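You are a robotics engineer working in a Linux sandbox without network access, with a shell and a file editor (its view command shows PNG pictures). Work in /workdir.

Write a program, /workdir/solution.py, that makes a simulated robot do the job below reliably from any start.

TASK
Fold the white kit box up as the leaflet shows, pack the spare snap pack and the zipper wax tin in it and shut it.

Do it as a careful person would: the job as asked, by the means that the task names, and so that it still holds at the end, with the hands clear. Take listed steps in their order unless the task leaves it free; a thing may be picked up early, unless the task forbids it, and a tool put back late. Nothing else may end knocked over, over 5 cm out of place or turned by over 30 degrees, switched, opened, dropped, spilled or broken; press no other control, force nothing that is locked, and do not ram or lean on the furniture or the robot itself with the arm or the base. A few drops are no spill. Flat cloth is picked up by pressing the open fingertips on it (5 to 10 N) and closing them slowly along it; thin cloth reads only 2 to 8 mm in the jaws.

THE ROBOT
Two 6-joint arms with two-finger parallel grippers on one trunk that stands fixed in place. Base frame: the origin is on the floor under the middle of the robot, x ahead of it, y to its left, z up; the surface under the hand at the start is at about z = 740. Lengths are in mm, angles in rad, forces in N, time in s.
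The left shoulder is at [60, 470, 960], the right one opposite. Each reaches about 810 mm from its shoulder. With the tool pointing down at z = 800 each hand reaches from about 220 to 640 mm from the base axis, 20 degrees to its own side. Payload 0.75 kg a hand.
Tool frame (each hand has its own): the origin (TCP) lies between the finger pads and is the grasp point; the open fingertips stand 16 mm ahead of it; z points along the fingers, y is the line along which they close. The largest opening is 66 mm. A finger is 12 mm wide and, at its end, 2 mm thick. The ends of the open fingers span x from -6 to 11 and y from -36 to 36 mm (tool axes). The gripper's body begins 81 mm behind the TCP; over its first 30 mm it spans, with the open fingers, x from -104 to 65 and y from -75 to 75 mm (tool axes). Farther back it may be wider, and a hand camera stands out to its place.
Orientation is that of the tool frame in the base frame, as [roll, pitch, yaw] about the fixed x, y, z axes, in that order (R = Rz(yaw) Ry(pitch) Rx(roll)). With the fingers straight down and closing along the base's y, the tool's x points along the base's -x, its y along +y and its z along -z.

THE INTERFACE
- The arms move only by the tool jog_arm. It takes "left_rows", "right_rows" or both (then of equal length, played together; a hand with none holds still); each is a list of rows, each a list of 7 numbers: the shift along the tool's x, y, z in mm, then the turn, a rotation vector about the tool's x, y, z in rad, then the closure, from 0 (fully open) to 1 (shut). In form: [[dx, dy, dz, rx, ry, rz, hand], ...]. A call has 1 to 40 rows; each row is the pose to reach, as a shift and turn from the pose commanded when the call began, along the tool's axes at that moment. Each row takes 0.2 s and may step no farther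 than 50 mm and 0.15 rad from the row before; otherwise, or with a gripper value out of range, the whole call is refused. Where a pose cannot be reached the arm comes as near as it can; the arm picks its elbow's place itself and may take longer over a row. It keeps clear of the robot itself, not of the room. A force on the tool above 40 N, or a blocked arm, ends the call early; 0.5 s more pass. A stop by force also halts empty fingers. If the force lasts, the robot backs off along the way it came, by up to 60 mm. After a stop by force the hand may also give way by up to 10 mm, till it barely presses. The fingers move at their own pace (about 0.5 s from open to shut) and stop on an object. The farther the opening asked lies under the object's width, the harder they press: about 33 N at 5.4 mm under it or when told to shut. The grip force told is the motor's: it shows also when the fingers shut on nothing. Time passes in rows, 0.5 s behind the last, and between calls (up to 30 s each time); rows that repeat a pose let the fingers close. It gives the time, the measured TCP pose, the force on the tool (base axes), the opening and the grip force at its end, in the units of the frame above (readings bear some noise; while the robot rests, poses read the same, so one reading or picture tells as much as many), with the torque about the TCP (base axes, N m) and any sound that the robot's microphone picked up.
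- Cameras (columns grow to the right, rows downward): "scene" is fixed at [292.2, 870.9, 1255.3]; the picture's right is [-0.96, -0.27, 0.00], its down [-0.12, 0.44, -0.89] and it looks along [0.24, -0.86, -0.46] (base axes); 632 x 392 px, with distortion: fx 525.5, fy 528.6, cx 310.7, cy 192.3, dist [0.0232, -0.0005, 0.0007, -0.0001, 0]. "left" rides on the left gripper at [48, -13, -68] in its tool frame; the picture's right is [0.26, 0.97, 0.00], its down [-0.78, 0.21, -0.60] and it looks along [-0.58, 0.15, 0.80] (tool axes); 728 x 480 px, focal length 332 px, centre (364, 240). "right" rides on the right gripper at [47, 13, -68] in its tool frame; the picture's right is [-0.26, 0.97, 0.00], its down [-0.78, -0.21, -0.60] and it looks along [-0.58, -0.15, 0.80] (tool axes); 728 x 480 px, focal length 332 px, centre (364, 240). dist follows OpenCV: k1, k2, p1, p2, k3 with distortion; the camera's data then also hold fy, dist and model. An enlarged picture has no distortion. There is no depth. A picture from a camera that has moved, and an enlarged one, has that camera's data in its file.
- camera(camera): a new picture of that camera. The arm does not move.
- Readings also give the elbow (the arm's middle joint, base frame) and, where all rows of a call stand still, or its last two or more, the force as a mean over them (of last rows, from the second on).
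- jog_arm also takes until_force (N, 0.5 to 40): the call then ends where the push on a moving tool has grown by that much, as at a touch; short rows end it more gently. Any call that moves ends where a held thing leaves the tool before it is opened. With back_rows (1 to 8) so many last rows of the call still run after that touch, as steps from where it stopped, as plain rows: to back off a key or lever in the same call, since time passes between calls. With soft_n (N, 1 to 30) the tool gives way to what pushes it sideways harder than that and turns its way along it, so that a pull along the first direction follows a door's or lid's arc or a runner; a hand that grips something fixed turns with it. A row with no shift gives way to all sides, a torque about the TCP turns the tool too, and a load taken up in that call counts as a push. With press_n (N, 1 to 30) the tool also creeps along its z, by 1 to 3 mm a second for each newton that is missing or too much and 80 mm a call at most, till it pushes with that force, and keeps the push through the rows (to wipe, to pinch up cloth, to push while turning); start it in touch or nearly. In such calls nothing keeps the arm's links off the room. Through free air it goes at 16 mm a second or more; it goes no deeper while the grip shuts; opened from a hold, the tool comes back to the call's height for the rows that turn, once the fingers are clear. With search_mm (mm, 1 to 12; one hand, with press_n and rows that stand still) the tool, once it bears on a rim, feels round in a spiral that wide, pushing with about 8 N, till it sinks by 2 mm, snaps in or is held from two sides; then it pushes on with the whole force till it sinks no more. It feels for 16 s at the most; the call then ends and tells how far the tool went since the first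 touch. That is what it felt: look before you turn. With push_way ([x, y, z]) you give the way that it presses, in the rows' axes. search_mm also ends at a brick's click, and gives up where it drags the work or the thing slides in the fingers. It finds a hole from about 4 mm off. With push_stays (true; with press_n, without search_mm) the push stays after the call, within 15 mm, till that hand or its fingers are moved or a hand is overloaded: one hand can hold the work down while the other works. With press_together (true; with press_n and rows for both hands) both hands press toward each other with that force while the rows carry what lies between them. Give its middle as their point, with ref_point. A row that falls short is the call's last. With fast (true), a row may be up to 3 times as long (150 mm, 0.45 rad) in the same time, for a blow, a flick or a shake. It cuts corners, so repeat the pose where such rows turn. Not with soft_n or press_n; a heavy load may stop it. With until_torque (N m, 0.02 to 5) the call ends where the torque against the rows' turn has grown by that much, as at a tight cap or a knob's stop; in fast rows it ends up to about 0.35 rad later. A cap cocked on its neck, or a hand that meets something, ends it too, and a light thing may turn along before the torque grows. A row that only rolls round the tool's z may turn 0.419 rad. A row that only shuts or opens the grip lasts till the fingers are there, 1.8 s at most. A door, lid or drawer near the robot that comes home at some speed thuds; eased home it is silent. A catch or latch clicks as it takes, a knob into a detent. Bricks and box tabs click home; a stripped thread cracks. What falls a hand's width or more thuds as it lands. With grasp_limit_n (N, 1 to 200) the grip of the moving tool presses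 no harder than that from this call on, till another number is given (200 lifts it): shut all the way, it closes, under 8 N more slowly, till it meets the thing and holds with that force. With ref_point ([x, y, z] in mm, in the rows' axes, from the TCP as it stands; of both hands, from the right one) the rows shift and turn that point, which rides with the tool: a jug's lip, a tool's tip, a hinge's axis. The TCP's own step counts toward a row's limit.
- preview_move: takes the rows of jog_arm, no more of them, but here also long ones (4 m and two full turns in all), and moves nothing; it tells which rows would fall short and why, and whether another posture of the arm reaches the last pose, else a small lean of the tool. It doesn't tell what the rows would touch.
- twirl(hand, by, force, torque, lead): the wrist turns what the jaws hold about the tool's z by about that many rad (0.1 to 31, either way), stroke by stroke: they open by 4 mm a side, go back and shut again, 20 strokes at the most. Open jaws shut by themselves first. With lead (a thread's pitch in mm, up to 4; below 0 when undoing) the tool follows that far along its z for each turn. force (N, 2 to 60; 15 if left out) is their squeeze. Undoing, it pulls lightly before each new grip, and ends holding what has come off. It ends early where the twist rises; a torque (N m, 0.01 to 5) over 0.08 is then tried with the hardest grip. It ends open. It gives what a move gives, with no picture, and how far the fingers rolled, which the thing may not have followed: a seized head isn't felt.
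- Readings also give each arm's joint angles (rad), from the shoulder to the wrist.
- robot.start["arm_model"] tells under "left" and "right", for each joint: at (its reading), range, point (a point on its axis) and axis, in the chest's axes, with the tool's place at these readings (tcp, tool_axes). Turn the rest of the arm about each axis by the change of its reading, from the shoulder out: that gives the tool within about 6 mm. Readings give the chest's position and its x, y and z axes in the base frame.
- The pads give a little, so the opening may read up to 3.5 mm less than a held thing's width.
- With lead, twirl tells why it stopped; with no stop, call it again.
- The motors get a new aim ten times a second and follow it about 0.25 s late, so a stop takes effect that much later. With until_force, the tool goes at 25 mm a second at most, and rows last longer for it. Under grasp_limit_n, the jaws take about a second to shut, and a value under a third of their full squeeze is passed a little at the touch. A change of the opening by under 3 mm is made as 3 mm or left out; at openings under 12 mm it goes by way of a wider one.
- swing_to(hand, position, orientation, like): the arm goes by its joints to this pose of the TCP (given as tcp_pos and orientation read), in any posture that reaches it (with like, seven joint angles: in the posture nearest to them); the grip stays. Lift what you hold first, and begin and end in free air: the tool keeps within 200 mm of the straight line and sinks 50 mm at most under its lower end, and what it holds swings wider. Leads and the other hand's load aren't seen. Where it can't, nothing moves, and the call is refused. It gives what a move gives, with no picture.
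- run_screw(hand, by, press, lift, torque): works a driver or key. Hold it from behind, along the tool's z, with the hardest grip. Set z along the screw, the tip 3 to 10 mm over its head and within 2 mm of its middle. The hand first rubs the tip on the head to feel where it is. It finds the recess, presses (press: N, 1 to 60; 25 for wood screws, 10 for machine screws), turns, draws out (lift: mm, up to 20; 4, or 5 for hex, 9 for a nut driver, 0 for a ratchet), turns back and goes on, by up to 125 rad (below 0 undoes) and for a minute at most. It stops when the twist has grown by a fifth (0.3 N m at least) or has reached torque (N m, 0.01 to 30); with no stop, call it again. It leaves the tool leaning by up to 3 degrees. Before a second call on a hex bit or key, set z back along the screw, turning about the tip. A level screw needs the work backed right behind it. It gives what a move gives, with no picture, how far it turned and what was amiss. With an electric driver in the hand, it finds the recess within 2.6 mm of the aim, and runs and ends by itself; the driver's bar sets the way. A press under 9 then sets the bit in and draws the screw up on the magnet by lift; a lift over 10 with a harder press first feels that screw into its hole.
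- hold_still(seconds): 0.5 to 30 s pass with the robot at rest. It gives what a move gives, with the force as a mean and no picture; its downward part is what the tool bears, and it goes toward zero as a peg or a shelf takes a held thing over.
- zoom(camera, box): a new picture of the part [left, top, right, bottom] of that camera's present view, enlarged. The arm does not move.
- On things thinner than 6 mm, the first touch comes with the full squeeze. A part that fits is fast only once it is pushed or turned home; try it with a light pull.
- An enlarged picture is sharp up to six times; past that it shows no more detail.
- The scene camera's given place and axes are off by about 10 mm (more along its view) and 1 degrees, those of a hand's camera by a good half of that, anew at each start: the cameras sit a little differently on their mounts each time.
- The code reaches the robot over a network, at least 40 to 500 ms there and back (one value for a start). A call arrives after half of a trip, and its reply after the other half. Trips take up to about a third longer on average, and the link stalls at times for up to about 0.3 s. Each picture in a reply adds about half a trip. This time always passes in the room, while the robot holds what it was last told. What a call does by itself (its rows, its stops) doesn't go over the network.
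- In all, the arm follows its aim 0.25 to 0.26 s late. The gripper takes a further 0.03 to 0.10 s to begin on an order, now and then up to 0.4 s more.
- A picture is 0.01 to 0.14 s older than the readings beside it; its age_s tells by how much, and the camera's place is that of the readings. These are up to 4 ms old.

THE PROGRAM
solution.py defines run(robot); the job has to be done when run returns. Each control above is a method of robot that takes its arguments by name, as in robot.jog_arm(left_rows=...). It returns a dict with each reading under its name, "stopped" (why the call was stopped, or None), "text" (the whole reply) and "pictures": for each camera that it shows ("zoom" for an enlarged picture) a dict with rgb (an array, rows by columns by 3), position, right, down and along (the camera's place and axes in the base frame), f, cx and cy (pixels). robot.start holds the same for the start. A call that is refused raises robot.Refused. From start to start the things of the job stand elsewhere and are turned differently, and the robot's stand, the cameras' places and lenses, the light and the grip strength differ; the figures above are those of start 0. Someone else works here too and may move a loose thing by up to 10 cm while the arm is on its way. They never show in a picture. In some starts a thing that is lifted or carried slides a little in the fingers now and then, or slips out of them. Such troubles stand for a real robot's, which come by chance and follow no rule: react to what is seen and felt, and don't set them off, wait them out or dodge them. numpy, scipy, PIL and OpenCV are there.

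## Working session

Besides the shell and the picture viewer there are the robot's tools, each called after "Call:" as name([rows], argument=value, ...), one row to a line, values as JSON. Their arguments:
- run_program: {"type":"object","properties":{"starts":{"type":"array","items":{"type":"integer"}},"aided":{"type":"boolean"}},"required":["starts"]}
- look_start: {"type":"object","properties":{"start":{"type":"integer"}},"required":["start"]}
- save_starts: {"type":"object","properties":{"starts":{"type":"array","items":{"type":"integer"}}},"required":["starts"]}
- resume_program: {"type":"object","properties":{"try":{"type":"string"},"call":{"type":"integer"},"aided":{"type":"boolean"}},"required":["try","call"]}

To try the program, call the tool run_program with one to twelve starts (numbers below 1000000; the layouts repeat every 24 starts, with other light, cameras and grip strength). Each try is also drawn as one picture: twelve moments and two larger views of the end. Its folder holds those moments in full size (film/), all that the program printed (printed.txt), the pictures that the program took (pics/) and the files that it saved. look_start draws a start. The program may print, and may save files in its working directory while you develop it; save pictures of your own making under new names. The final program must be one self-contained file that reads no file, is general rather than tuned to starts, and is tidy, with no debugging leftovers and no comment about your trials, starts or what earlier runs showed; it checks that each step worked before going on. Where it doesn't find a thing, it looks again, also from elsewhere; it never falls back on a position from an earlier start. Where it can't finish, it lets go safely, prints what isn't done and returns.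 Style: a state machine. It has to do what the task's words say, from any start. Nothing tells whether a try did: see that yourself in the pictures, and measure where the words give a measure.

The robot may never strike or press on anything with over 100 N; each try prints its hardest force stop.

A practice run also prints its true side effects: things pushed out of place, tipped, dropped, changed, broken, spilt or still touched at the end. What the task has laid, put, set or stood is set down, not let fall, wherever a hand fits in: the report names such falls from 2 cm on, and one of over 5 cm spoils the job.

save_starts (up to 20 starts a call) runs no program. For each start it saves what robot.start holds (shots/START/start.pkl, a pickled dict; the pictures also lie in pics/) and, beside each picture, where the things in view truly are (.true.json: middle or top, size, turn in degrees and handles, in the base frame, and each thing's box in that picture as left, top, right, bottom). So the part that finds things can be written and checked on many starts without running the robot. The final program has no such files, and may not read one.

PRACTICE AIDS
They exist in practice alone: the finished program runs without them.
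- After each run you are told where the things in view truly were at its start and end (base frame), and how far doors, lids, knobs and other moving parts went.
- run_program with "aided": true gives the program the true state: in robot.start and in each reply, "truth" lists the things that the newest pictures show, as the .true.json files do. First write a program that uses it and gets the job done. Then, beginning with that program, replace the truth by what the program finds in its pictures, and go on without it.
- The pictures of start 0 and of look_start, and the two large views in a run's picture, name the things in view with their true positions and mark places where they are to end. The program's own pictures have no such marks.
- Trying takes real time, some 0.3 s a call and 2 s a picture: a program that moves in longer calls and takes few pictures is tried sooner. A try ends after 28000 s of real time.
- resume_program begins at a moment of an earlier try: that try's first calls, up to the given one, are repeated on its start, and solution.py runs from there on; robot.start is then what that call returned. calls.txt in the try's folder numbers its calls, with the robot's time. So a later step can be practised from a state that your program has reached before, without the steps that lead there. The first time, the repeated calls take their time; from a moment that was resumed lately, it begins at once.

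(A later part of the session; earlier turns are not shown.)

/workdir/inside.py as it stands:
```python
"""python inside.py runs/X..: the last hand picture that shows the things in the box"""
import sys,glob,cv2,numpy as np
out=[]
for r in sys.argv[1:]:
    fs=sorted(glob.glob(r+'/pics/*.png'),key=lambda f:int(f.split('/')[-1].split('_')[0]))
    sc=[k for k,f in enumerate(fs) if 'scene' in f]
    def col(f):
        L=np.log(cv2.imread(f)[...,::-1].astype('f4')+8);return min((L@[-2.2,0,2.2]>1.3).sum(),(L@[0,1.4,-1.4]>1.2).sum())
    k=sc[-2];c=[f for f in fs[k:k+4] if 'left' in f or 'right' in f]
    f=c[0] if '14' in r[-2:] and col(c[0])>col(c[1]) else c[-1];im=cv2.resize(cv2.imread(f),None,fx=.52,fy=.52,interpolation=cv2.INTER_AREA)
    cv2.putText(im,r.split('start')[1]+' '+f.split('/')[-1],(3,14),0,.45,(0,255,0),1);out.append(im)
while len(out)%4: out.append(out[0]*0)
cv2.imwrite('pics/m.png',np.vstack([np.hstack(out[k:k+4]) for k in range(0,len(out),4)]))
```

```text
start 600007: the program ran to its end; ended at 1103 s after 585 calls; force stops 0; side effects: none; picture: runs/106_start600007/film.png
truly, at the start (base frame, mm): white kit box middle [447.0, -22.0, 741.0], turned 21.0 degrees; spare snap pack middle [451.0, -282.0, 749.0], turned -133.0 degrees; white kit box inside top [447.0, -20.0, 743.0], turned 21.0 degrees; zipper wax tin middle [341.0, -242.0, 749.0], turned 56.0 degrees; white kit box left back ear middle [308.0, 24.0, 741.0], turned to 0.0 degrees (shut 90.0, open 0.0); white kit box left lid wing middle [286.0, 116.0, 741.0], turned to 0.0 degrees (shut 90.0, open 0.0); white kit box left front ear middle [373.0, -149.0, 741.0], turned to -0.0 degrees (shut 90.0, open 0.0); white kit box inner wall middle [502.0, -168.0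, 741.0], turned to -0.0 degrees (shut 90.0, open 0.0); white kit box wall top middle [491.0, -139.0, 741.0], turned to -0.0 degrees (shut 90.0, open 0.0); white kit box back wall middle [414.0, 66.0, 741.0], turned to -0.0 degrees (shut 90.0, open 0.0); white kit box left side middle [340.0, -62.0, 741.0], turned to 0.0 degrees (shut 90.0, open 0.0); white kit box lid middle [382.0, 150.0, 741.0], turned to 0.0 degrees (shut 90.0, open 0.0); white kit box front wall middle [480.0, -110.0, 741.0], turned to -0.0 degrees (shut 90.0, open 0.0); white kit box lid flap middle [353.0, 228.0, 741.0], turned to 0.0 degrees (shut 90.0, open 0.0); white kit box right lid wing middle [477.0, 188.0, 741.0], turned to 0.0 degrees (shut 90.0, open 0.0); white kit box right back ear middle [521.0, 105.0, 741.0], turned to 0.0 degrees (shut 90.0, open 0.0)
truly, at the end (base frame, mm): white kit box middle [385.0, -60.0, 741.0], turned 21.0 degrees; white kit box wall top middle [408.0, -119.0, 797.0], turned to 90.3 degrees (shut 90.0, open 0.0); white kit box left front ear middle [355.0, -139.0, 769.0], turned to 89.6 degrees (shut 90.0, open 0.0); white kit box front wall middle [409.0, -122.0, 769.0], turned to 89.5 degrees (shut 90.0, open 0.0); white kit box inner wall middle [407.0, -115.0, 769.0], turned to 89.0 degrees (shut 90.0, open 0.0); white kit box left lid wing middle [310.0, -83.0, 773.0], turned to 98.1 degrees (shut 90.0, open 0.0); white kit box left side middle [305.0, -91.0, 769.0], turned to 89.7 degrees (shut 90.0, open 0.0); white kit box lid flap middle [405.0, -111.0, 767.0], turned to 84.8 degrees (shut 90.0, open 0.0); white kit box lid middle [383.0, -53.0, 793.0], turned to 94.9 degrees (shut 90.0, open 0.0); white kit box right front ear middle [462.0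, -98.0, 769.0], turned to 89.6 degrees (shut 90.0, open 0.0); white kit box right back ear middle [416.0, 20.0, 769.0], turned to 89.5 degrees (shut 90.0, open 0.0); white kit box back wall middle [361.0, 4.0, 769.0], turned to 87.9 degrees (shut 90.0, open 0.0); white kit box right lid wing middle [457.0, -27.0, 773.0], turned to 99.2 degrees (shut 90.0, open 0.0); white kit box right side middle [466.0, -28.0, 769.0], turned to 89.8 degrees (shut 90.0, open 0.0); kit box leaflet middle [718.0, 166.0, 873.0], turned -88.0 degrees; blue window panel middle [385.0, 565.0, 753.0], turned -90.0 degrees
truly, parts that move: white kit box left back ear turns from 90 (shut) to 0 (open) degrees: 0 at the start, -34.7 to 160.5 on the way, 89.5 at the end; white kit box left lid wing turns from 90 (shut) to 0 (open) degrees: 0 at the start, 0 to 167.9 on the way, 98.1 at the end; white kit box left front ear turns from 90 (shut) to 0 (open) degrees: -0 at the start, -34.8 to 156.3 on the way, 89.6 at the end; white kit box inner wall turns from 90 (shut) to 0 (open) degrees: -0 at the start, -0 to 100.4 on the way, 89 at the end; white kit box wall top turns from 90 (shut) to 0 (open) degrees: -0 at the start, -0 to 98 on the way, 90.3 at the end; white kit box back wall turns from 90 (shut) to 0 (open) degrees: -0 at the start, -2.3 to 90.5 on the way, 87.9 at the end; white kit box left side turns from 90 (shut) to 0 (open) degrees: 0 at the start, 0 to 148.5 on the way, 89.7 at the end; white kit box lid turns from 90 (shut) to 0 (open) degrees: 0 at the start, -0.1 to 94.9 on the way, 94.9 at the end
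The box is folded, packed and shut.

start 600009: the program ran to its end; ended at 1183 s after 596 calls; force stops 0; side effects: none; picture: runs/106_start600009/film.png
truly, at the start (base frame, mm): white kit box middle [453.0, 70.0, 741.0], turned 13.0 degrees; spare snap pack middle [429.0, -223.0, 749.0], turned -169.0 degrees; white kit box inside top [453.0, 72.0, 743.0], turned 13.0 degrees; zipper wax tin middle [336.0, -224.0, 749.0], turned 113.0 degrees; white kit box back wall middle [433.0, 162.0, 741.0], turned to -0.0 degrees (shut 90.0, open 0.0); white kit box left back ear middle [322.0, 136.0, 741.0], turned to 0.0 degrees (shut 90.0, open 0.0); white kit box lid middle [414.0, 249.0, 741.0], turned to 0.0 degrees (shut 90.0, open 0.0); white kit box left lid wing middle [313.0, 229.0, 741.0], turned to 0.0 degrees (shut 90.0, open 0.0); white kit box left side middle [342.0, 45.0, 741.0], turned to 0.0 degrees (shut 90.0, open 0.0); white kit box right back ear middle [545.0, 185.0, 741.0], turned to 0.0 degrees (shut 90.0, open 0.0); white kit box right lid wing middle [513.0, 274.0, 741.0], turned to 0.0 degrees (shut 90.0, open 0.0); white kit box left front ear middle [362.0, -45.0, 741.0], turned to -0.0 degrees (shut 90.0, open 0.0); white kit box lid flap middle [395.0, 331.0, 741.0], turned to 0.0 degrees (shut 90.0, open 0.0); white kit box right side middle [565.0, 95.0, 741.0], turned to 0.0 degrees (shut 90.0, open 0.0); white kit box inner wall middle [487.0, -82.0, 741.0], turned to -0.0 degrees (shut 90.0, open 0.0); white kit box front wall middle [474.0, -22.0, 741.0], turned to -0.0 degrees (shut 90.0, open 0.0)
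truly, at the end (base frame, mm): white kit box middle [388.0, -61.0, 741.0], turned 20.0 degrees; white kit box wall top middle [410.0, -121.0, 797.0], turned to 90.1 degrees (shut 90.0, open 0.0); white kit box front wall middle [412.0, -124.0, 769.0], turned to 89.5 degrees (shut 90.0, open 0.0); white kit box inner wall middle [409.0, -117.0, 769.0], turned to 89.2 degrees (shut 90.0, open 0.0); white kit box left side middle [307.0, -92.0, 769.0], turned to 90.2 degrees (shut 90.0, open 0.0); white kit box left lid wing middle [311.0, -85.0, 773.0], turned to 95.4 degrees (shut 90.0, open 0.0); white kit box lid flap middle [407.0, -113.0, 767.0], turned to 84.7 degrees (shut 90.0, open 0.0); white kit box lid middle [386.0, -55.0, 793.0], turned to 95.1 degrees (shut 90.0, open 0.0); white kit box right front ear middle [464.0, -101.0, 769.0], turned to 89.6 degrees (shut 90.0, open 0.0); white kit box back wall middle [365.0, 2.0, 769.0], turned to 87.9 degrees (shut 90.0, open 0.0); white kit box right back ear middle [419.0, 18.0, 769.0], turned to 89.5 degrees (shut 90.0, open 0.0); white kit box right lid wing middle [461.0, -29.0, 773.0], turned to 96.4 degrees (shut 90.0, open 0.0); white kit box right side middle [469.0, -31.0, 769.0], turned to 90.4 degrees (shut 90.0, open 0.0); kit box leaflet middle [734.0, 269.0, 873.0], turned -88.0 degrees
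truly, parts that move: white kit box back wall turns from 90 (shut) to 0 (open) degrees: -0 at the start, -5 to 90.5 on the way, 87.9 at the end; white kit box left back ear turns from 90 (shut) to 0 (open) degrees: 0 at the start, -51.3 to 158.4 on the way, 89.4 at the end; white kit box lid turns from 90 (shut) to 0 (open) degrees: 0 at the start, -0.1 to 95.2 on the way, 95.1 at the end; white kit box left lid wing turns from 90 (shut) to 0 (open) degrees: 0 at the start, 0 to 166.9 on the way, 95.4 at the end; white kit box left side turns from 90 (shut) to 0 (open) degrees: 0 at the start, 0 to 152.8 on the way, 90.2 at the end; white kit box right back ear turns from 90 (shut) to 0 (open) degrees: 0 at the start, -49.6 to 158.2 on the way, 89.5 at the end; white kit box right lid wing turns from 90 (shut) to 0 (open) degrees: 0 at the start, 0 to 165.1 on the way, 96.4 at the end; white kit box left front ear turns from 90 (shut) to 0 (open) degrees: -0 at the start, -51.4 to 152.9 on the way, 89.6 at the end
The box is folded, packed and shut.

start 600012: the program ran to its end; ended at 1100 s after 566 calls; force stops 0; side effects: none; picture: runs/106_start600012/film.png
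truly, at the start (base frame, mm): white kit box middle [410.0, 29.0, 741.0], turned 11.0 degrees; spare snap pack middle [527.0, -258.0, 749.0], turned -147.0 degrees; white kit box inside top [410.0, 31.0, 743.0], turned 11.0 degrees; zipper wax tin middle [430.0, -288.0, 749.0], turned -105.0 degrees; white kit box left side middle [298.0, 7.0, 741.0], turned to -0.0 degrees (shut 90.0, open 0.0); white kit box inner wall middle [441.0, -123.0, 741.0], turned to -0.0 degrees (shut 90.0, open 0.0); white kit box left back ear middle [280.0, 98.0, 741.0], turned to 0.0 degrees (shut 90.0, open 0.0); white kit box back wall middle [391.0, 122.0, 741.0], turned to -0.0 degrees (shut 90.0, open 0.0); white kit box left front ear middle [316.0, -84.0, 741.0], turned to -0.0 degrees (shut 90.0, open 0.0); white kit box front wall middle [429.0, -63.0, 741.0], turned to -0.0 degrees (shut 90.0, open 0.0); white kit box wall top middle [435.0, -93.0, 741.0], turned to -0.0 degrees (shut 90.0, open 0.0); white kit box right side middle [522.0, 52.0, 741.0], turned to 0.0 degrees (shut 90.0, open 0.0); white kit box left lid wing middle [273.0, 192.0, 741.0], turned to 0.0 degrees (shut 90.0, open 0.0); white kit box lid middle [374.0, 209.0, 741.0], turned to 0.0 degrees (shut 90.0, open 0.0); white kit box right back ear middle [503.0, 143.0, 741.0], turned to 0.0 degrees (shut 90.0, open 0.0); white kit box right front ear middle [540.0, -39.0, 741.0], turned to -0.0 degrees (shut 90.0, open 0.0)
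truly, at the end (base frame, mm): white kit box middle [387.0, -55.0, 741.0], turned 21.0 degrees; white kit box wall top middle [411.0, -114.0, 797.0], turned to 89.3 degrees (shut 90.0, open 0.0); white kit box front wall middle [412.0, -117.0, 769.0], turned to 89.5 degrees (shut 90.0, open 0.0); white kit box inner wall middle [409.0, -110.0, 769.0], turned to 89.9 degrees (shut 90.0, open 0.0); white kit box lid flap middle [408.0, -106.0, 768.0], turned to 85.1 degrees (shut 90.0, open 0.0); white kit box left lid wing middle [312.0, -79.0, 773.0], turned to 98.8 degrees (shut 90.0, open 0.0); white kit box left side middle [307.0, -86.0, 769.0], turned to 90.0 degrees (shut 90.0, open 0.0); white kit box lid middle [385.0, -48.0, 794.0], turned to 94.7 degrees (shut 90.0, open 0.0); white kit box back wall middle [363.0, 8.0, 769.0], turned to 87.9 degrees (shut 90.0, open 0.0); white kit box right lid wing middle [461.0, -21.0, 773.0], turned to 92.9 degrees (shut 90.0, open 0.0); white kit box right side middle [468.0, -23.0, 769.0], turned to 89.8 degrees (shut 90.0, open 0.0); blue window panel middle [385.0, 565.0, 753.0], turned -90.0 degrees; kit box leaflet middle [724.0, 205.0, 873.0], turned -88.0 degrees
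truly, parts that move: white kit box left side turns from 90 (shut) to 0 (open) degrees: -0 at the start, -0 to 152.2 on the way, 90 at the end; white kit box inner wall turns from 90 (shut) to 0 (open) degrees: -0 at the start, -0 to 100.4 on the way, 89.9 at the end; white kit box left back ear turns from 90 (shut) to 0 (open) degrees: 0 at the start, -49.2 to 159 on the way, 90.2 at the end; white kit box back wall turns from 90 (shut) to 0 (open) degrees: -0 at the start, -2.3 to 90.5 on the way, 87.9 at the end; white kit box left front ear turns from 90 (shut) to 0 (open) degrees: -0 at the start, -49.3 to 155.9 on the way, 89.6 at the end; white kit box front wall turns from 90 (shut) to 0 (open) degrees: -0 at the start, -0.4 to 90.4 on the way, 89.5 at the end; white kit box wall top turns from 90 (shut) to 0 (open) degrees: -0 at the start, -0 to 97.8 on the way, 89.3 at the end; white kit box right side turns from 90 (shut) to 0 (open) degrees: 0 at the start, 0 to 147.4 on the way, 89.8 at the end
The box is folded, packed and shut.

start 600014: the program ran to its end; ended at 1719 s after 777 calls; force stops 0; side effects: none; picture: runs/106_start600014/film.png
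truly, at the start (base frame, mm): white kit box middle [416.0, 293.0, 741.0], turned 67.0 degrees; spare snap pack middle [585.0, 110.0, 749.0], turned -9.0 degrees; white kit box inside top [414.0, 294.0, 743.0], turned 67.0 degrees; zipper wax tin middle [437.0, 85.0, 749.0], turned -76.0 degrees; white kit box right back ear middle [374.0, 434.0, 741.0], turned to 0.0 degrees (shut 90.0, open 0.0); white kit box right lid wing middle [283.0, 459.0, 741.0], turned to 0.0 degrees (shut 90.0, open 0.0); white kit box back wall middle [329.0, 330.0, 741.0], turned to -0.0 degrees (shut 90.0, open 0.0); kit box leaflet middle [440.0, 625.0, 873.0], turned -38.0 degrees; white kit box right side middle [460.0, 399.0, 741.0], turned to 0.0 degrees (shut 90.0, open 0.0); white kit box lid middle [247.0, 364.0, 741.0], turned to 0.0 degrees (shut 90.0, open 0.0); white kit box lid flap middle [169.0, 396.0, 741.0], turned to 0.0 degrees (shut 90.0, open 0.0); white kit box right front ear middle [545.0, 363.0, 741.0], turned to -0.0 degrees (shut 90.0, open 0.0); white kit box left lid wing middle [205.0, 270.0, 741.0], turned to 0.0 degrees (shut 90.0, open 0.0); white kit box left back ear middle [287.0, 224.0, 741.0], turned to 0.0 degrees (shut 90.0, open 0.0); white kit box front wall middle [503.0, 257.0, 741.0], turned to -0.0 degrees (shut 90.0, open 0.0); white kit box left side middle [372.0, 188.0, 741.0], turned to 0.0 degrees (shut 90.0, open 0.0)
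truly, at the end (base frame, mm): white kit box middle [476.0, 143.0, 741.0], turned -157.0 degrees; spare snap pack middle [448.0, 132.0, 752.0], turned 24.0 degrees; white kit box inside top [476.0, 142.0, 743.0], turned -157.0 degrees; zipper wax tin middle [239.0, 532.0, 749.0], turned 69.0 degrees; white kit box wall top middle [451.0, 202.0, 797.0], turned to 89.4 degrees (shut 90.0, open 0.0); white kit box front wall middle [449.0, 205.0, 769.0], turned to 89.5 degrees (shut 90.0, open 0.0); white kit box inner wall middle [452.0, 198.0, 769.0], turned to 89.9 degrees (shut 90.0, open 0.0); white kit box right side middle [396.0, 109.0, 769.0], turned to 89.6 degrees (shut 90.0, open 0.0); white kit box left front ear middle [503.0, 225.0, 769.0], turned to 89.6 degrees (shut 90.0, open 0.0); white kit box right lid wing middle [454.0, -17.0, 839.0], turned to 84.7 degrees (shut 90.0, open 0.0); white kit box right back ear middle [447.0, 65.0, 769.0], turned to 94.9 degrees (shut 90.0, open 0.0); white kit box lid flap middle [557.0, -44.0, 886.0], turned to 23.2 degrees (shut 90.0, open 0.0); white kit box left side middle [555.0, 178.0, 769.0], turned to 89.2 degrees (shut 90.0, open 0.0); white kit box back wall middle [510.0, 64.0, 761.0], turned to 43.5 degrees (shut 90.0, open 0.0); white kit box left back ear middle [553.0, 110.0, 769.0], turned to 94.4 degrees (shut 90.0, open 0.0); white kit box lid middle [536.0, 5.0, 822.0], turned to 0.6 degrees (shut 90.0, open 0.0)
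truly, parts that move: white kit box right back ear turns from 90 (shut) to 0 (open) degrees: 0 at the start, -23.8 to 163.4 on the way, 94.9 at the end; white kit box right lid wing turns from 90 (shut) to 0 (open) degrees: 0 at the start, -0.1 to 163.2 on the way, 84.7 at the end; white kit box back wall turns from 90 (shut) to 0 (open) degrees: -0 at the start, -2.1 to 90.6 on the way, 43.5 at the end; white kit box right side turns from 90 (shut) to 0 (open) degrees: 0 at the start, 0 to 144.9 on the way, 89.6 at the end; white kit box lid turns from 90 (shut) to 0 (open) degrees: 0 at the start, -0.1 to 12.6 on the way, 0.6 at the end; white kit box lid flap turns from 90 (shut) to 0 (open) degrees: 0 at the start, 0 to 89.4 on the way, 23.2 at the end; white kit box right front ear turns from 90 (shut) to 0 (open) degrees: -0 at the start, -23.9 to 160.2 on the way, 89.6 at the end; white kit box left lid wing turns from 90 (shut) to 0 (open) degrees: 0 at the start, 0 to 164.6 on the way, 96.3 at the end
While packing the snap pack and the tin: the box seems to have been moved.
While packing the snap pack and the tin: the zipper wax tin is out of reach.
While packing the snap pack and the tin: the zipper wax tin is out of reach.
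While packing the snap pack and the tin: the zipper wax tin is out of reach.
While packing the snap pack and the tin: the zipper wax tin is out of reach.
While packing the snap pack and the tin: the zipper wax tin is out of reach.
While packing the snap pack and the tin: the zipper wax tin is out of reach.
While packing the snap pack and the tin: the zipper wax tin is out of reach.
Giving up, as getting on with packing the snap pack and the tin did not work. Not done: packing the snap pack and the tin, lowering the lid, tucking the flap in, pressing the lid shut.

start 600016: the program ran to its end; ended at 1060 s after 543 calls; force stops 0; side effects: none; picture: runs/106_start600016/film.png
truly, at the start (base frame, mm): white kit box middle [424.0, 148.0, 741.0], turned 150.0 degrees; spare snap pack middle [529.0, -242.0, 749.0], turned 49.0 degrees; white kit box inside top [423.0, 147.0, 743.0], turned 150.0 degrees; zipper wax tin middle [436.0, -319.0, 749.0], turned 28.0 degrees; white kit box left lid wing middle [419.0, -64.0, 741.0], turned to 0.0 degrees (shut 90.0, open 0.0); white kit box lid flap middle [289.0, -83.0, 741.0], turned to -0.0 degrees (shut 90.0, open 0.0); white kit box back wall middle [377.0, 67.0, 741.0], turned to 0.0 degrees (shut 90.0, open 0.0); white kit box right back ear middle [279.0, 126.0, 741.0], turned to 0.0 degrees (shut 90.0, open 0.0); white kit box right side middle [326.0, 206.0, 741.0], turned to -0.0 degrees (shut 90.0, open 0.0); white kit box lid middle [332.0, -10.0, 741.0], turned to 0.0 degrees (shut 90.0, open 0.0); white kit box right lid wing middle [242.0, 39.0, 741.0], turned to 0.0 degrees (shut 90.0, open 0.0); white kit box left back ear middle [476.0, 11.0, 741.0], turned to 0.0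 degrees (shut 90.0, open 0.0); white kit box front wall middle [472.0, 229.0, 741.0], turned to -0.0 degrees (shut 90.0, open 0.0); white kit box right front ear middle [372.0, 285.0, 741.0], turned to -0.0 degrees (shut 90.0, open 0.0); white kit box left side middle [523.0, 90.0, 741.0], turned to -0.0 degrees (shut 90.0, open 0.0); white kit box wall top middle [487.0, 256.0, 741.0], turned to -0.0 degrees (shut 90.0, open 0.0)
truly, at the end (base frame, mm): white kit box middle [384.0, -68.0, 741.0], turned 20.0 degrees; white kit box wall top middle [405.0, -127.0, 797.0], turned to 90.0 degrees (shut 90.0, open 0.0); white kit box front wall middle [407.0, -130.0, 769.0], turned to 89.5 degrees (shut 90.0, open 0.0); white kit box inner wall middle [404.0, -124.0, 769.0], turned to 89.2 degrees (shut 90.0, open 0.0); white kit box left side middle [303.0, -97.0, 769.0], turned to 90.1 degrees (shut 90.0, open 0.0); white kit box left lid wing middle [307.0, -90.0, 773.0], turned to 96.2 degrees (shut 90.0, open 0.0); white kit box lid flap middle [403.0, -119.0, 767.0], turned to 84.7 degrees (shut 90.0, open 0.0); white kit box lid middle [382.0, -61.0, 793.0], turned to 95.1 degrees (shut 90.0, open 0.0); white kit box back wall middle [361.0, -4.0, 769.0], turned to 88.0 degrees (shut 90.0, open 0.0); white kit box right lid wing middle [457.0, -36.0, 773.0], turned to 98.3 degrees (shut 90.0, open 0.0); white kit box right back ear middle [417.0, 11.0, 769.0], turned to 91.0 degrees (shut 90.0, open 0.0); white kit box right side middle [465.0, -38.0, 769.0], turned to 90.1 degrees (shut 90.0, open 0.0); kit box leaflet middle [711.0, 257.0, 873.0], turned -88.0 degrees
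truly, parts that move: white kit box left lid wing turns from 90 (shut) to 0 (open) degrees: 0 at the start, 0 to 166.5 on the way, 96.2 at the end; white kit box lid flap turns from 90 (shut) to 0 (open) degrees: -0 at the start, -0 to 118 on the way, 84.7 at the end; white kit box back wall turns from 90 (shut) to 0 (open) degrees: 0 at the start, -4.3 to 90.5 on the way, 88 at the end; white kit box right back ear turns from 90 (shut) to 0 (open) degrees: 0 at the start, -52.9 to 160.9 on the way, 91 at the end; white kit box right side turns from 90 (shut) to 0 (open) degrees: -0 at the start, -0 to 153.3 on the way, 90.1 at the end; white kit box lid turns from 90 (shut) to 0 (open) degrees: 0 at the start, -0.1 to 95.1 on the way, 95.1 at the end; white kit box right lid wing turns from 90 (shut) to 0 (open) degrees: 0 at the start, 0 to 167.7 on the way, 98.3 at the end; white kit box left back ear turns from 90 (shut) to 0 (open) degrees: 0 at the start, -48.3 to 157.6 on the way, 91.6 at the end
The box is folded, packed and shut.

start 600018: the program ran to its end; ended at 1136 s after 552 calls; force stops 0; side effects: none; picture: runs/106_start600018/film.png
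truly, at the start (base frame, mm): white kit box middle [465.0, 27.0, 741.0], turned 9.0 degrees; spare snap pack middle [661.0, -192.0, 749.0], turned 100.0 degrees; white kit box inside top [464.0, 29.0, 743.0], turned 9.0 degrees; zipper wax tin middle [526.0, -216.0, 749.0], turned 169.0 degrees; white kit box left back ear middle [338.0, 101.0, 741.0], turned to 0.0 degrees (shut 90.0, open 0.0); white kit box left side middle [352.0, 9.0, 741.0], turned to 0.0 degrees (shut 90.0, open 0.0); white kit box back wall middle [450.0, 120.0, 741.0], turned to -0.0 degrees (shut 90.0, open 0.0); white kit box left lid wing middle [335.0, 195.0, 741.0], turned to 0.0 degrees (shut 90.0, open 0.0); white kit box left front ear middle [366.0, -82.0, 741.0], turned to -0.0 degrees (shut 90.0, open 0.0); white kit box lid middle [437.0, 208.0, 741.0], turned to 0.0 degrees (shut 90.0, open 0.0); white kit box front wall middle [479.0, -66.0, 741.0], turned to -0.0 degrees (shut 90.0, open 0.0); white kit box wall top middle [484.0, -97.0, 741.0], turned to -0.0 degrees (shut 90.0, open 0.0); white kit box inner wall middle [488.0, -127.0, 741.0], turned to -0.0 degrees (shut 90.0, open 0.0); white kit box right back ear middle [563.0, 136.0, 741.0], turned to 0.0 degrees (shut 90.0, open 0.0); white kit box right side middle [577.0, 44.0, 741.0], turned to 0.0 degrees (shut 90.0, open 0.0); white kit box lid flap middle [424.0, 291.0, 741.0], turned to 0.0 degrees (shut 90.0, open 0.0)
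truly, at the end (base frame, mm): white kit box middle [439.0, -63.0, 741.0], turned 20.0 degrees; white kit box left front ear middle [408.0, -143.0, 769.0], turned to 89.6 degrees (shut 90.0, open 0.0); white kit box wall top middle [462.0, -123.0, 797.0], turned to 90.4 degrees (shut 90.0, open 0.0); white kit box left side middle [358.0, -94.0, 769.0], turned to 89.8 degrees (shut 90.0, open 0.0); white kit box left lid wing middle [362.0, -87.0, 773.0], turned to 95.2 degrees (shut 90.0, open 0.0); white kit box front wall middle [463.0, -126.0, 769.0], turned to 89.5 degrees (shut 90.0, open 0.0); white kit box inner wall middle [460.0, -119.0, 769.0], turned to 88.9 degrees (shut 90.0, open 0.0); white kit box lid middle [437.0, -57.0, 793.0], turned to 94.9 degrees (shut 90.0, open 0.0); white kit box lid flap middle [459.0, -115.0, 767.0], turned to 84.8 degrees (shut 90.0, open 0.0); white kit box right front ear middle [515.0, -103.0, 769.0], turned to 89.6 degrees (shut 90.0, open 0.0); white kit box back wall middle [416.0, 0.0, 769.0], turned to 87.9 degrees (shut 90.0, open 0.0); white kit box right back ear middle [471.0, 16.0, 769.0], turned to 89.5 degrees (shut 90.0, open 0.0); white kit box right lid wing middle [512.0, -31.0, 773.0], turned to 96.0 degrees (shut 90.0, open 0.0); white kit box right side middle [521.0, -33.0, 769.0], turned to 89.8 degrees (shut 90.0, open 0.0)
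truly, parts that move: white kit box left back ear turns from 90 (shut) to 0 (open) degrees: 0 at the start, -45.6 to 160.9 on the way, 94 at the end; white kit box left side turns from 90 (shut) to 0 (open) degrees: 0 at the start, 0 to 151.3 on the way, 89.8 at the end; white kit box back wall turns from 90 (shut) to 0 (open) degrees: -0 at the start, -1.9 to 90.6 on the way, 87.9 at the end; white kit box left lid wing turns from 90 (shut) to 0 (open) degrees: 0 at the start, 0 to 163 on the way, 95.2 at the end; white kit box left front ear turns from 90 (shut) to 0 (open) degrees: -0 at the start, -45.6 to 159.5 on the way, 89.6 at the end; white kit box lid turns from 90 (shut) to 0 (open) degrees: 0 at the start, -0.2 to 94.9 on the way, 94.9 at the end; white kit box front wall turns from 90 (shut) to 0 (open) degrees: -0 at the start, -0.2 to 90.4 on the way, 89.5 at the end; white kit box wall top turns from 90 (shut) to 0 (open) degrees: -0 at the start, -0 to 97 on the way, 90.4 at the end
The box is folded, packed and shut.

start 600021: the program ran to its end; ended at 1103 s after 600 calls; force stops 0; side effects: none; picture: runs/106_start600021/film.png
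truly, at the start (base frame, mm): white kit box middle [441.0, 42.0, 741.0], turned -13.0 degrees; spare snap pack middle [396.0, -218.0, 749.0], turned -30.0 degrees; white kit box inside top [441.0, 43.0, 743.0], turned -13.0 degrees; zipper wax tin middle [664.0, -131.0, 749.0], turned -124.0 degrees; white kit box left side middle [330.0, 67.0, 741.0], turned to 0.0 degrees (shut 90.0, open 0.0); white kit box left front ear middle [309.0, -23.0, 741.0], turned to -0.0 degrees (shut 90.0, open 0.0); white kit box left back ear middle [351.0, 158.0, 741.0], turned to 0.0 degrees (shut 90.0, open 0.0); white kit box inner wall middle [406.0, -110.0, 741.0], turned to -0.0 degrees (shut 90.0, open 0.0); white kit box wall top middle [413.0, -80.0, 741.0], turned to -0.0 degrees (shut 90.0, open 0.0); white kit box front wall middle [420.0, -50.0, 741.0], turned to -0.0 degrees (shut 90.0, open 0.0); white kit box back wall middle [462.0, 133.0, 741.0], turned to 0.0 degrees (shut 90.0, open 0.0); white kit box left lid wing middle [383.0, 246.0, 741.0], turned to 0.0 degrees (shut 90.0, open 0.0); white kit box lid middle [483.0, 220.0, 741.0], turned to 0.0 degrees (shut 90.0, open 0.0); white kit box right front ear middle [531.0, -74.0, 741.0], turned to -0.0 degrees (shut 90.0, open 0.0); white kit box right side middle [552.0, 16.0, 741.0], turned to 0.0 degrees (shut 90.0, open 0.0); white kit box right back ear middle [573.0, 106.0, 741.0], turned to 0.0 degrees (shut 90.0, open 0.0)
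truly, at the end (base frame, mm): white kit box middle [437.0, -71.0, 741.0], turned 20.0 degrees; white kit box left front ear middle [405.0, -150.0, 769.0], turned to 89.6 degrees (shut 90.0, open 0.0); white kit box wall top middle [458.0, -131.0, 797.0], turned to 90.2 degrees (shut 90.0, open 0.0); white kit box left side middle [355.0, -101.0, 769.0], turned to 89.8 degrees (shut 90.0, open 0.0); white kit box left lid wing middle [359.0, -94.0, 773.0], turned to 92.5 degrees (shut 90.0, open 0.0); white kit box front wall middle [460.0, -134.0, 769.0], turned to 89.5 degrees (shut 90.0, open 0.0); white kit box inner wall middle [457.0, -127.0, 769.0], turned to 89.0 degrees (shut 90.0, open 0.0); white kit box lid middle [434.0, -64.0, 793.0], turned to 95.1 degrees (shut 90.0, open 0.0); white kit box lid flap middle [456.0, -123.0, 767.0], turned to 84.6 degrees (shut 90.0, open 0.0); white kit box back wall middle [413.0, -7.0, 769.0], turned to 87.9 degrees (shut 90.0, open 0.0); white kit box right side middle [518.0, -41.0, 769.0], turned to 90.4 degrees (shut 90.0, open 0.0)
truly, parts that move: white kit box left side turns from 90 (shut) to 0 (open) degrees: 0 at the start, 0 to 150.3 on the way, 89.8 at the end; white kit box left front ear turns from 90 (shut) to 0 (open) degrees: -0 at the start, -42 to 158 on the way, 89.6 at the end; white kit box left back ear turns from 90 (shut) to 0 (open) degrees: 0 at the start, -41.9 to 160.2 on the way, 90.4 at the end; white kit box inner wall turns from 90 (shut) to 0 (open) degrees: -0 at the start, -0 to 100.7 on the way, 89 at the end; white kit box wall top turns from 90 (shut) to 0 (open) degrees: -0 at the start, -0.1 to 97.5 on the way, 90.2 at the end; white kit box front wall turns from 90 (shut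) to 0 (open) degrees: -0 at the start, -0.5 to 90.4 on the way, 89.5 at the end; white kit box back wall turns from 90 (shut) to 0 (open) degrees: 0 at the start, -2.2 to 90.5 on the way, 87.9 at the end; white kit box left lid wing turns from 90 (shut) to 0 (open) degrees: 0 at the start, 0 to 158.9 on the way, 92.5 at the end
The box is folded, packed and shut.

start 600022: the program ran to its end; ended at 1110 s after 600 calls; force stops 0; side effects: none; picture: runs/106_start600022/film.png
truly, at the start (base frame, mm): white kit box middle [370.0, -21.0, 741.0], turned -6.0 degrees; spare snap pack middle [547.0, -222.0, 749.0], turned -143.0 degrees; white kit box inside top [371.0, -20.0, 743.0], turned -6.0 degrees; zipper wax tin middle [456.0, -292.0, 749.0], turned 74.0 degrees; white kit box inner wall middle [354.0, -176.0, 741.0], turned to -0.0 degrees (shut 90.0, open 0.0); white kit box left side middle [257.0, -9.0, 741.0], turned to -0.0 degrees (shut 90.0, open 0.0); white kit box left back ear middle [267.0, 83.0, 741.0], turned to 0.0 degrees (shut 90.0, open 0.0); white kit box wall top middle [357.0, -146.0, 741.0], turned to -0.0 degrees (shut 90.0, open 0.0); white kit box back wall middle [380.0, 72.0, 741.0], turned to -0.0 degrees (shut 90.0, open 0.0); white kit box left front ear middle [247.0, -101.0, 741.0], turned to -0.0 degrees (shut 90.0, open 0.0); white kit box front wall middle [360.0, -115.0, 741.0], turned to -0.0 degrees (shut 90.0, open 0.0); white kit box right front ear middle [474.0, -126.0, 741.0], turned to -0.0 degrees (shut 90.0, open 0.0); white kit box left lid wing middle [288.0, 175.0, 741.0], turned to 0.0 degrees (shut 90.0, open 0.0); white kit box lid middle [390.0, 161.0, 741.0], turned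 to -0.0 degrees (shut 90.0, open 0.0); white kit box right side middle [484.0, -34.0, 741.0], turned to 0.0 degrees (shut 90.0, open 0.0); white kit box right back ear middle [494.0, 59.0, 741.0], turned to 0.0 degrees (shut 90.0, open 0.0)
truly, at the end (base frame, mm): white kit box middle [383.0, -44.0, 741.0], turned 21.0 degrees; white kit box wall top middle [406.0, -103.0, 796.0], turned to 90.5 degrees (shut 90.0, open 0.0); white kit box front wall middle [407.0, -106.0, 769.0], turned to 89.5 degrees (shut 90.0, open 0.0); white kit box inner wall middle [405.0, -99.0, 769.0], turned to 88.7 degrees (shut 90.0, open 0.0); white kit box lid flap middle [403.0, -95.0, 767.0], turned to 85.5 degrees (shut 90.0, open 0.0); white kit box left side middle [302.0, -74.0, 769.0], turned to 89.7 degrees (shut 90.0, open 0.0); white kit box left lid wing middle [307.0, -68.0, 773.0], turned to 96.3 degrees (shut 90.0, open 0.0); white kit box lid middle [381.0, -38.0, 793.0], turned to 94.4 degrees (shut 90.0, open 0.0); white kit box back wall middle [359.0, 19.0, 769.0], turned to 88.7 degrees (shut 90.0, open 0.0); white kit box right side middle [464.0, -13.0, 769.0], turned to 89.7 degrees (shut 90.0, open 0.0); kit box leaflet middle [715.0, 294.0, 873.0], turned -88.0 degrees
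truly, parts that move: white kit box inner wall turns from 90 (shut) to 0 (open) degrees: -0 at the start, -0 to 100.2 on the way, 88.7 at the end; white kit box left side turns from 90 (shut) to 0 (open) degrees: -0 at the start, -0 to 149.5 on the way, 89.7 at the end; white kit box left back ear turns from 90 (shut) to 0 (open) degrees: 0 at the start, -38.6 to 160 on the way, 89.5 at the end; white kit box wall top turns from 90 (shut) to 0 (open) degrees: -0 at the start, -0 to 96.3 on the way, 90.5 at the end; white kit box back wall turns from 90 (shut) to 0 (open) degrees: -0 at the start, -2.3 to 90.6 on the way, 88.7 at the end; white kit box left front ear turns from 90 (shut) to 0 (open) degrees: -0 at the start, -38.6 to 155.1 on the way, 89.6 at the end; white kit box front wall turns from 90 (shut) to 0 (open) degrees: -0 at the start, -0.4 to 90.4 on the way, 89.5 at the end; white kit box right front ear turns from 90 (shut) to 0 (open) degrees: -0 at the start, -32.3 to 156.4 on the way, 89.6 at the end
The box is folded, packed and shut.

start 600023: the program ran to its end; ended at 1149 s after 589 calls; force stops 0; side effects: none; picture: runs/106_start600023/film.png
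truly, at the start (base frame, mm): white kit box middle [456.0, 131.0, 741.0], turned 9.0 degrees; spare snap pack middle [547.0, -240.0, 749.0], turned -179.0 degrees; white kit box inside top [456.0, 133.0, 743.0], turned 9.0 degrees; zipper wax tin middle [397.0, -219.0, 749.0], turned 29.0 degrees; white kit box left back ear middle [329.0, 205.0, 741.0], turned to 0.0 degrees (shut 90.0, open 0.0); white kit box left side middle [343.0, 114.0, 741.0], turned to 0.0 degrees (shut 90.0, open 0.0); white kit box back wall middle [442.0, 224.0, 741.0], turned to -0.0 degrees (shut 90.0, open 0.0); white kit box left lid wing middle [326.0, 300.0, 741.0], turned to 0.0 degrees (shut 90.0, open 0.0); white kit box lid middle [428.0, 312.0, 741.0], turned to 0.0 degrees (shut 90.0, open 0.0); white kit box left front ear middle [357.0, 22.0, 741.0], turned to -0.0 degrees (shut 90.0, open 0.0); white kit box front wall middle [470.0, 38.0, 741.0], turned to -0.0 degrees (shut 90.0, open 0.0); white kit box right back ear middle [554.0, 240.0, 741.0], turned to 0.0 degrees (shut 90.0, open 0.0); white kit box right side middle [569.0, 148.0, 741.0], turned to 0.0 degrees (shut 90.0, open 0.0); white kit box wall top middle [475.0, 7.0, 741.0], turned to -0.0 degrees (shut 90.0, open 0.0); white kit box right lid wing middle [529.0, 331.0, 741.0], turned to 0.0 degrees (shut 90.0, open 0.0); white kit box inner wall middle [479.0, -23.0, 741.0], turned to -0.0 degrees (shut 90.0, open 0.0)
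truly, at the end (base frame, mm): white kit box middle [390.0, -65.0, 741.0], turned 21.0 degrees; white kit box wall top middle [412.0, -125.0, 797.0], turned to 90.2 degrees (shut 90.0, open 0.0); white kit box left lid wing middle [314.0, -90.0, 773.0], turned to 97.3 degrees (shut 90.0, open 0.0); white kit box left side middle [309.0, -97.0, 769.0], turned to 90.8 degrees (shut 90.0, open 0.0); white kit box front wall middle [414.0, -128.0, 769.0], turned to 89.5 degrees (shut 90.0, open 0.0); white kit box inner wall middle [411.0, -121.0, 769.0], turned to 89.1 degrees (shut 90.0, open 0.0); white kit box lid flap middle [409.0, -117.0, 768.0], turned to 85.2 degrees (shut 90.0, open 0.0); white kit box lid middle [387.0, -59.0, 794.0], turned to 94.6 degrees (shut 90.0, open 0.0); white kit box right front ear middle [466.0, -104.0, 769.0], turned to 89.6 degrees (shut 90.0, open 0.0); white kit box back wall middle [365.0, -2.0, 769.0], turned to 88.0 degrees (shut 90.0, open 0.0); white kit box right back ear middle [420.0, 14.0, 769.0], turned to 91.1 degrees (shut 90.0, open 0.0); white kit box right lid wing middle [462.0, -32.0, 773.0], turned to 96.6 degrees (shut 90.0, open 0.0); white kit box right side middle [470.0, -34.0, 769.0], turned to 89.8 degrees (shut 90.0, open 0.0); kit box leaflet middle [733.0, 280.0, 873.0], turned -89.0 degrees
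truly, parts that move: white kit box left back ear turns from 90 (shut) to 0 (open) degrees: 0 at the start, -62.5 to 159.6 on the way, 93.3 at the end; white kit box left side turns from 90 (shut) to 0 (open) degrees: 0 at the start, 0 to 156.1 on the way, 90.8 at the end; white kit box back wall turns from 90 (shut) to 0 (open) degrees: -0 at the start, -1.1 to 90.6 on the way, 88 at the end; white kit box left lid wing turns from 90 (shut) to 0 (open) degrees: 0 at the start, 0 to 165.8 on the way, 97.3 at the end; white kit box lid turns from 90 (shut) to 0 (open) degrees: 0 at the start, -0.2 to 94.6 on the way, 94.6 at the end; white kit box left front ear turns from 90 (shut) to 0 (open) degrees: -0 at the start, -62.6 to 158.7 on the way, 89.6 at the end; white kit box front wall turns from 90 (shut) to 0 (open) degrees: -0 at the start, -0.5 to 90.4 on the way, 89.5 at the end; white kit box right back ear turns from 90 (shut) to 0 (open) degrees: 0 at the start, -28.3 to 159.8 on the way, 91.1 at the end
The box is folded, packed and shut.
```

```bash
cd /workdir; cmp solution.py keep/solution_106.py && cmp solution.py runs/106_start600000/solution.py && echo "solution.py is the build of run 106"; grep -n "^import\|^from" solution.py; grep -nE "open\(|pickle|truth|/workdir|imwrite|\.save\(" solution.py | head; python inside.py runs/106_*; cp pics/m.png pics/inside106.png
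```

```text
solution.py is the build of run 106
7:import copy
8:import functools
9:import itertools
10:import math
11:from collections import Counter
13:import cv2
14:import numpy as np
15:from scipy import ndimage
16:from scipy.ndimage import map_coordinates
17:from scipy.optimize import least_squares
18:from scipy.spatial import ConvexHull
19:from scipy.spatial.transform import Rotation
```

View /workdir/pics/inside106.png

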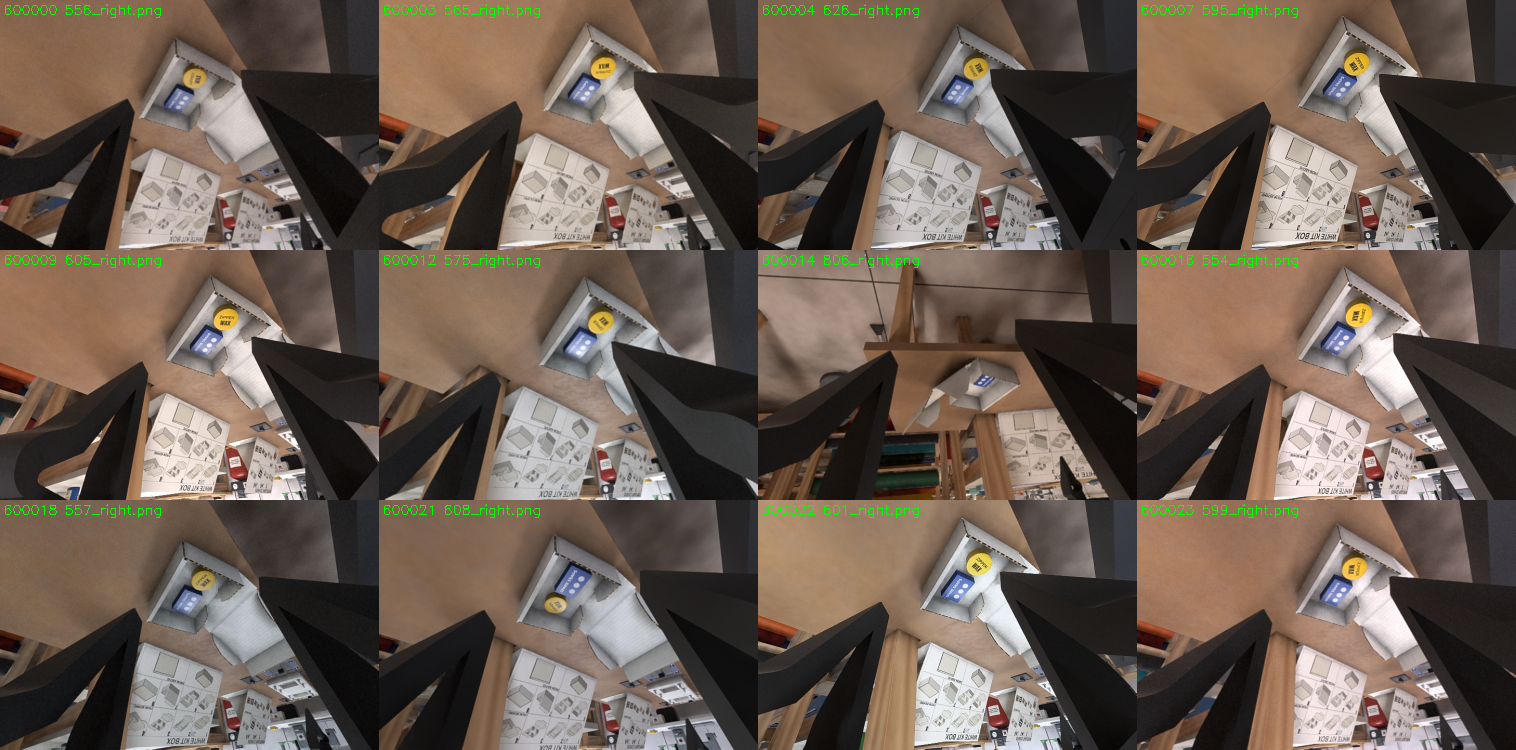

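View /workdir/runs/106_start600014/film.png

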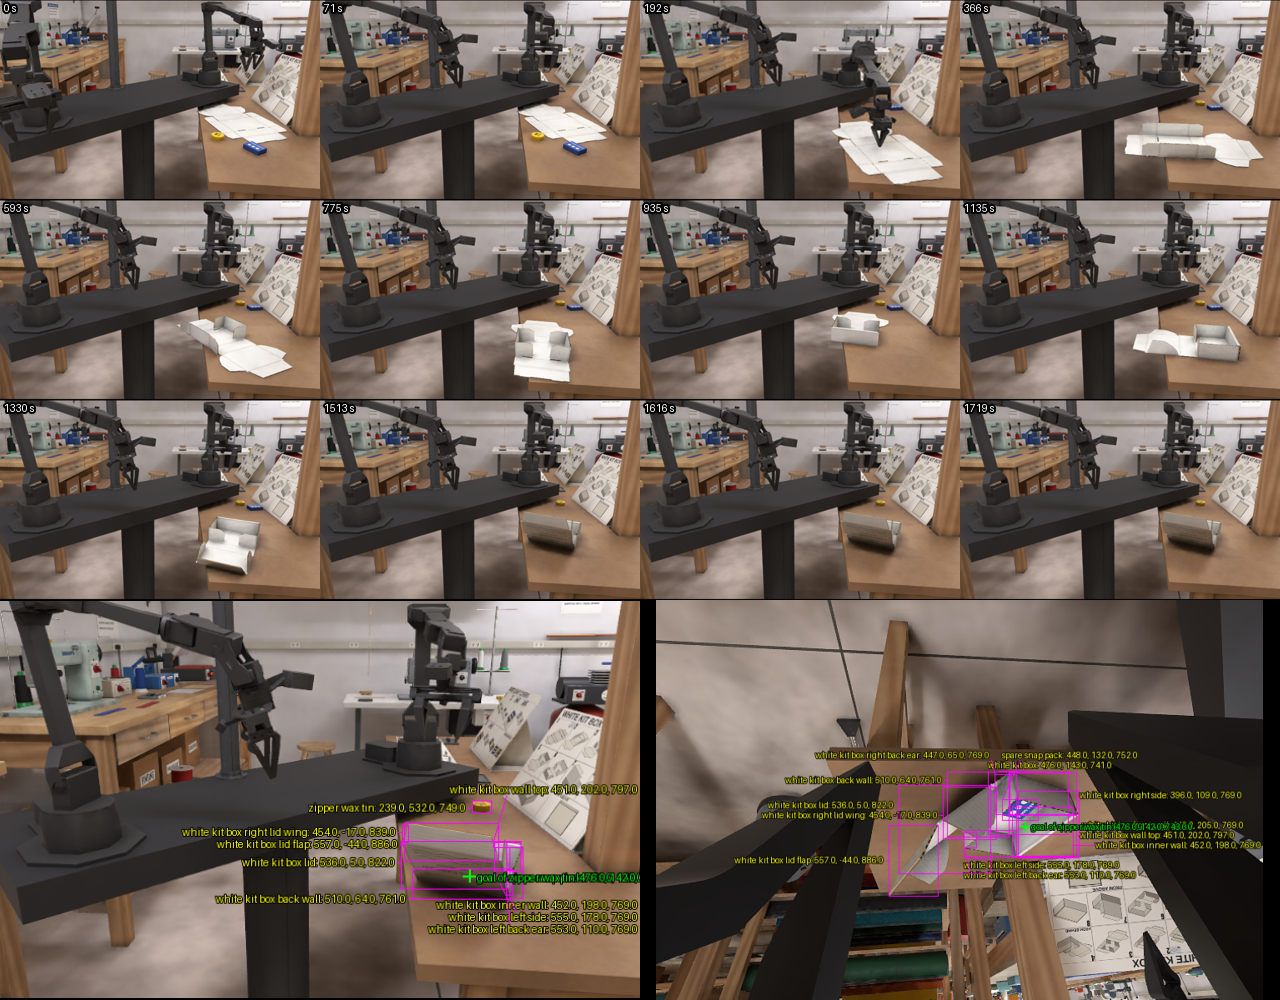

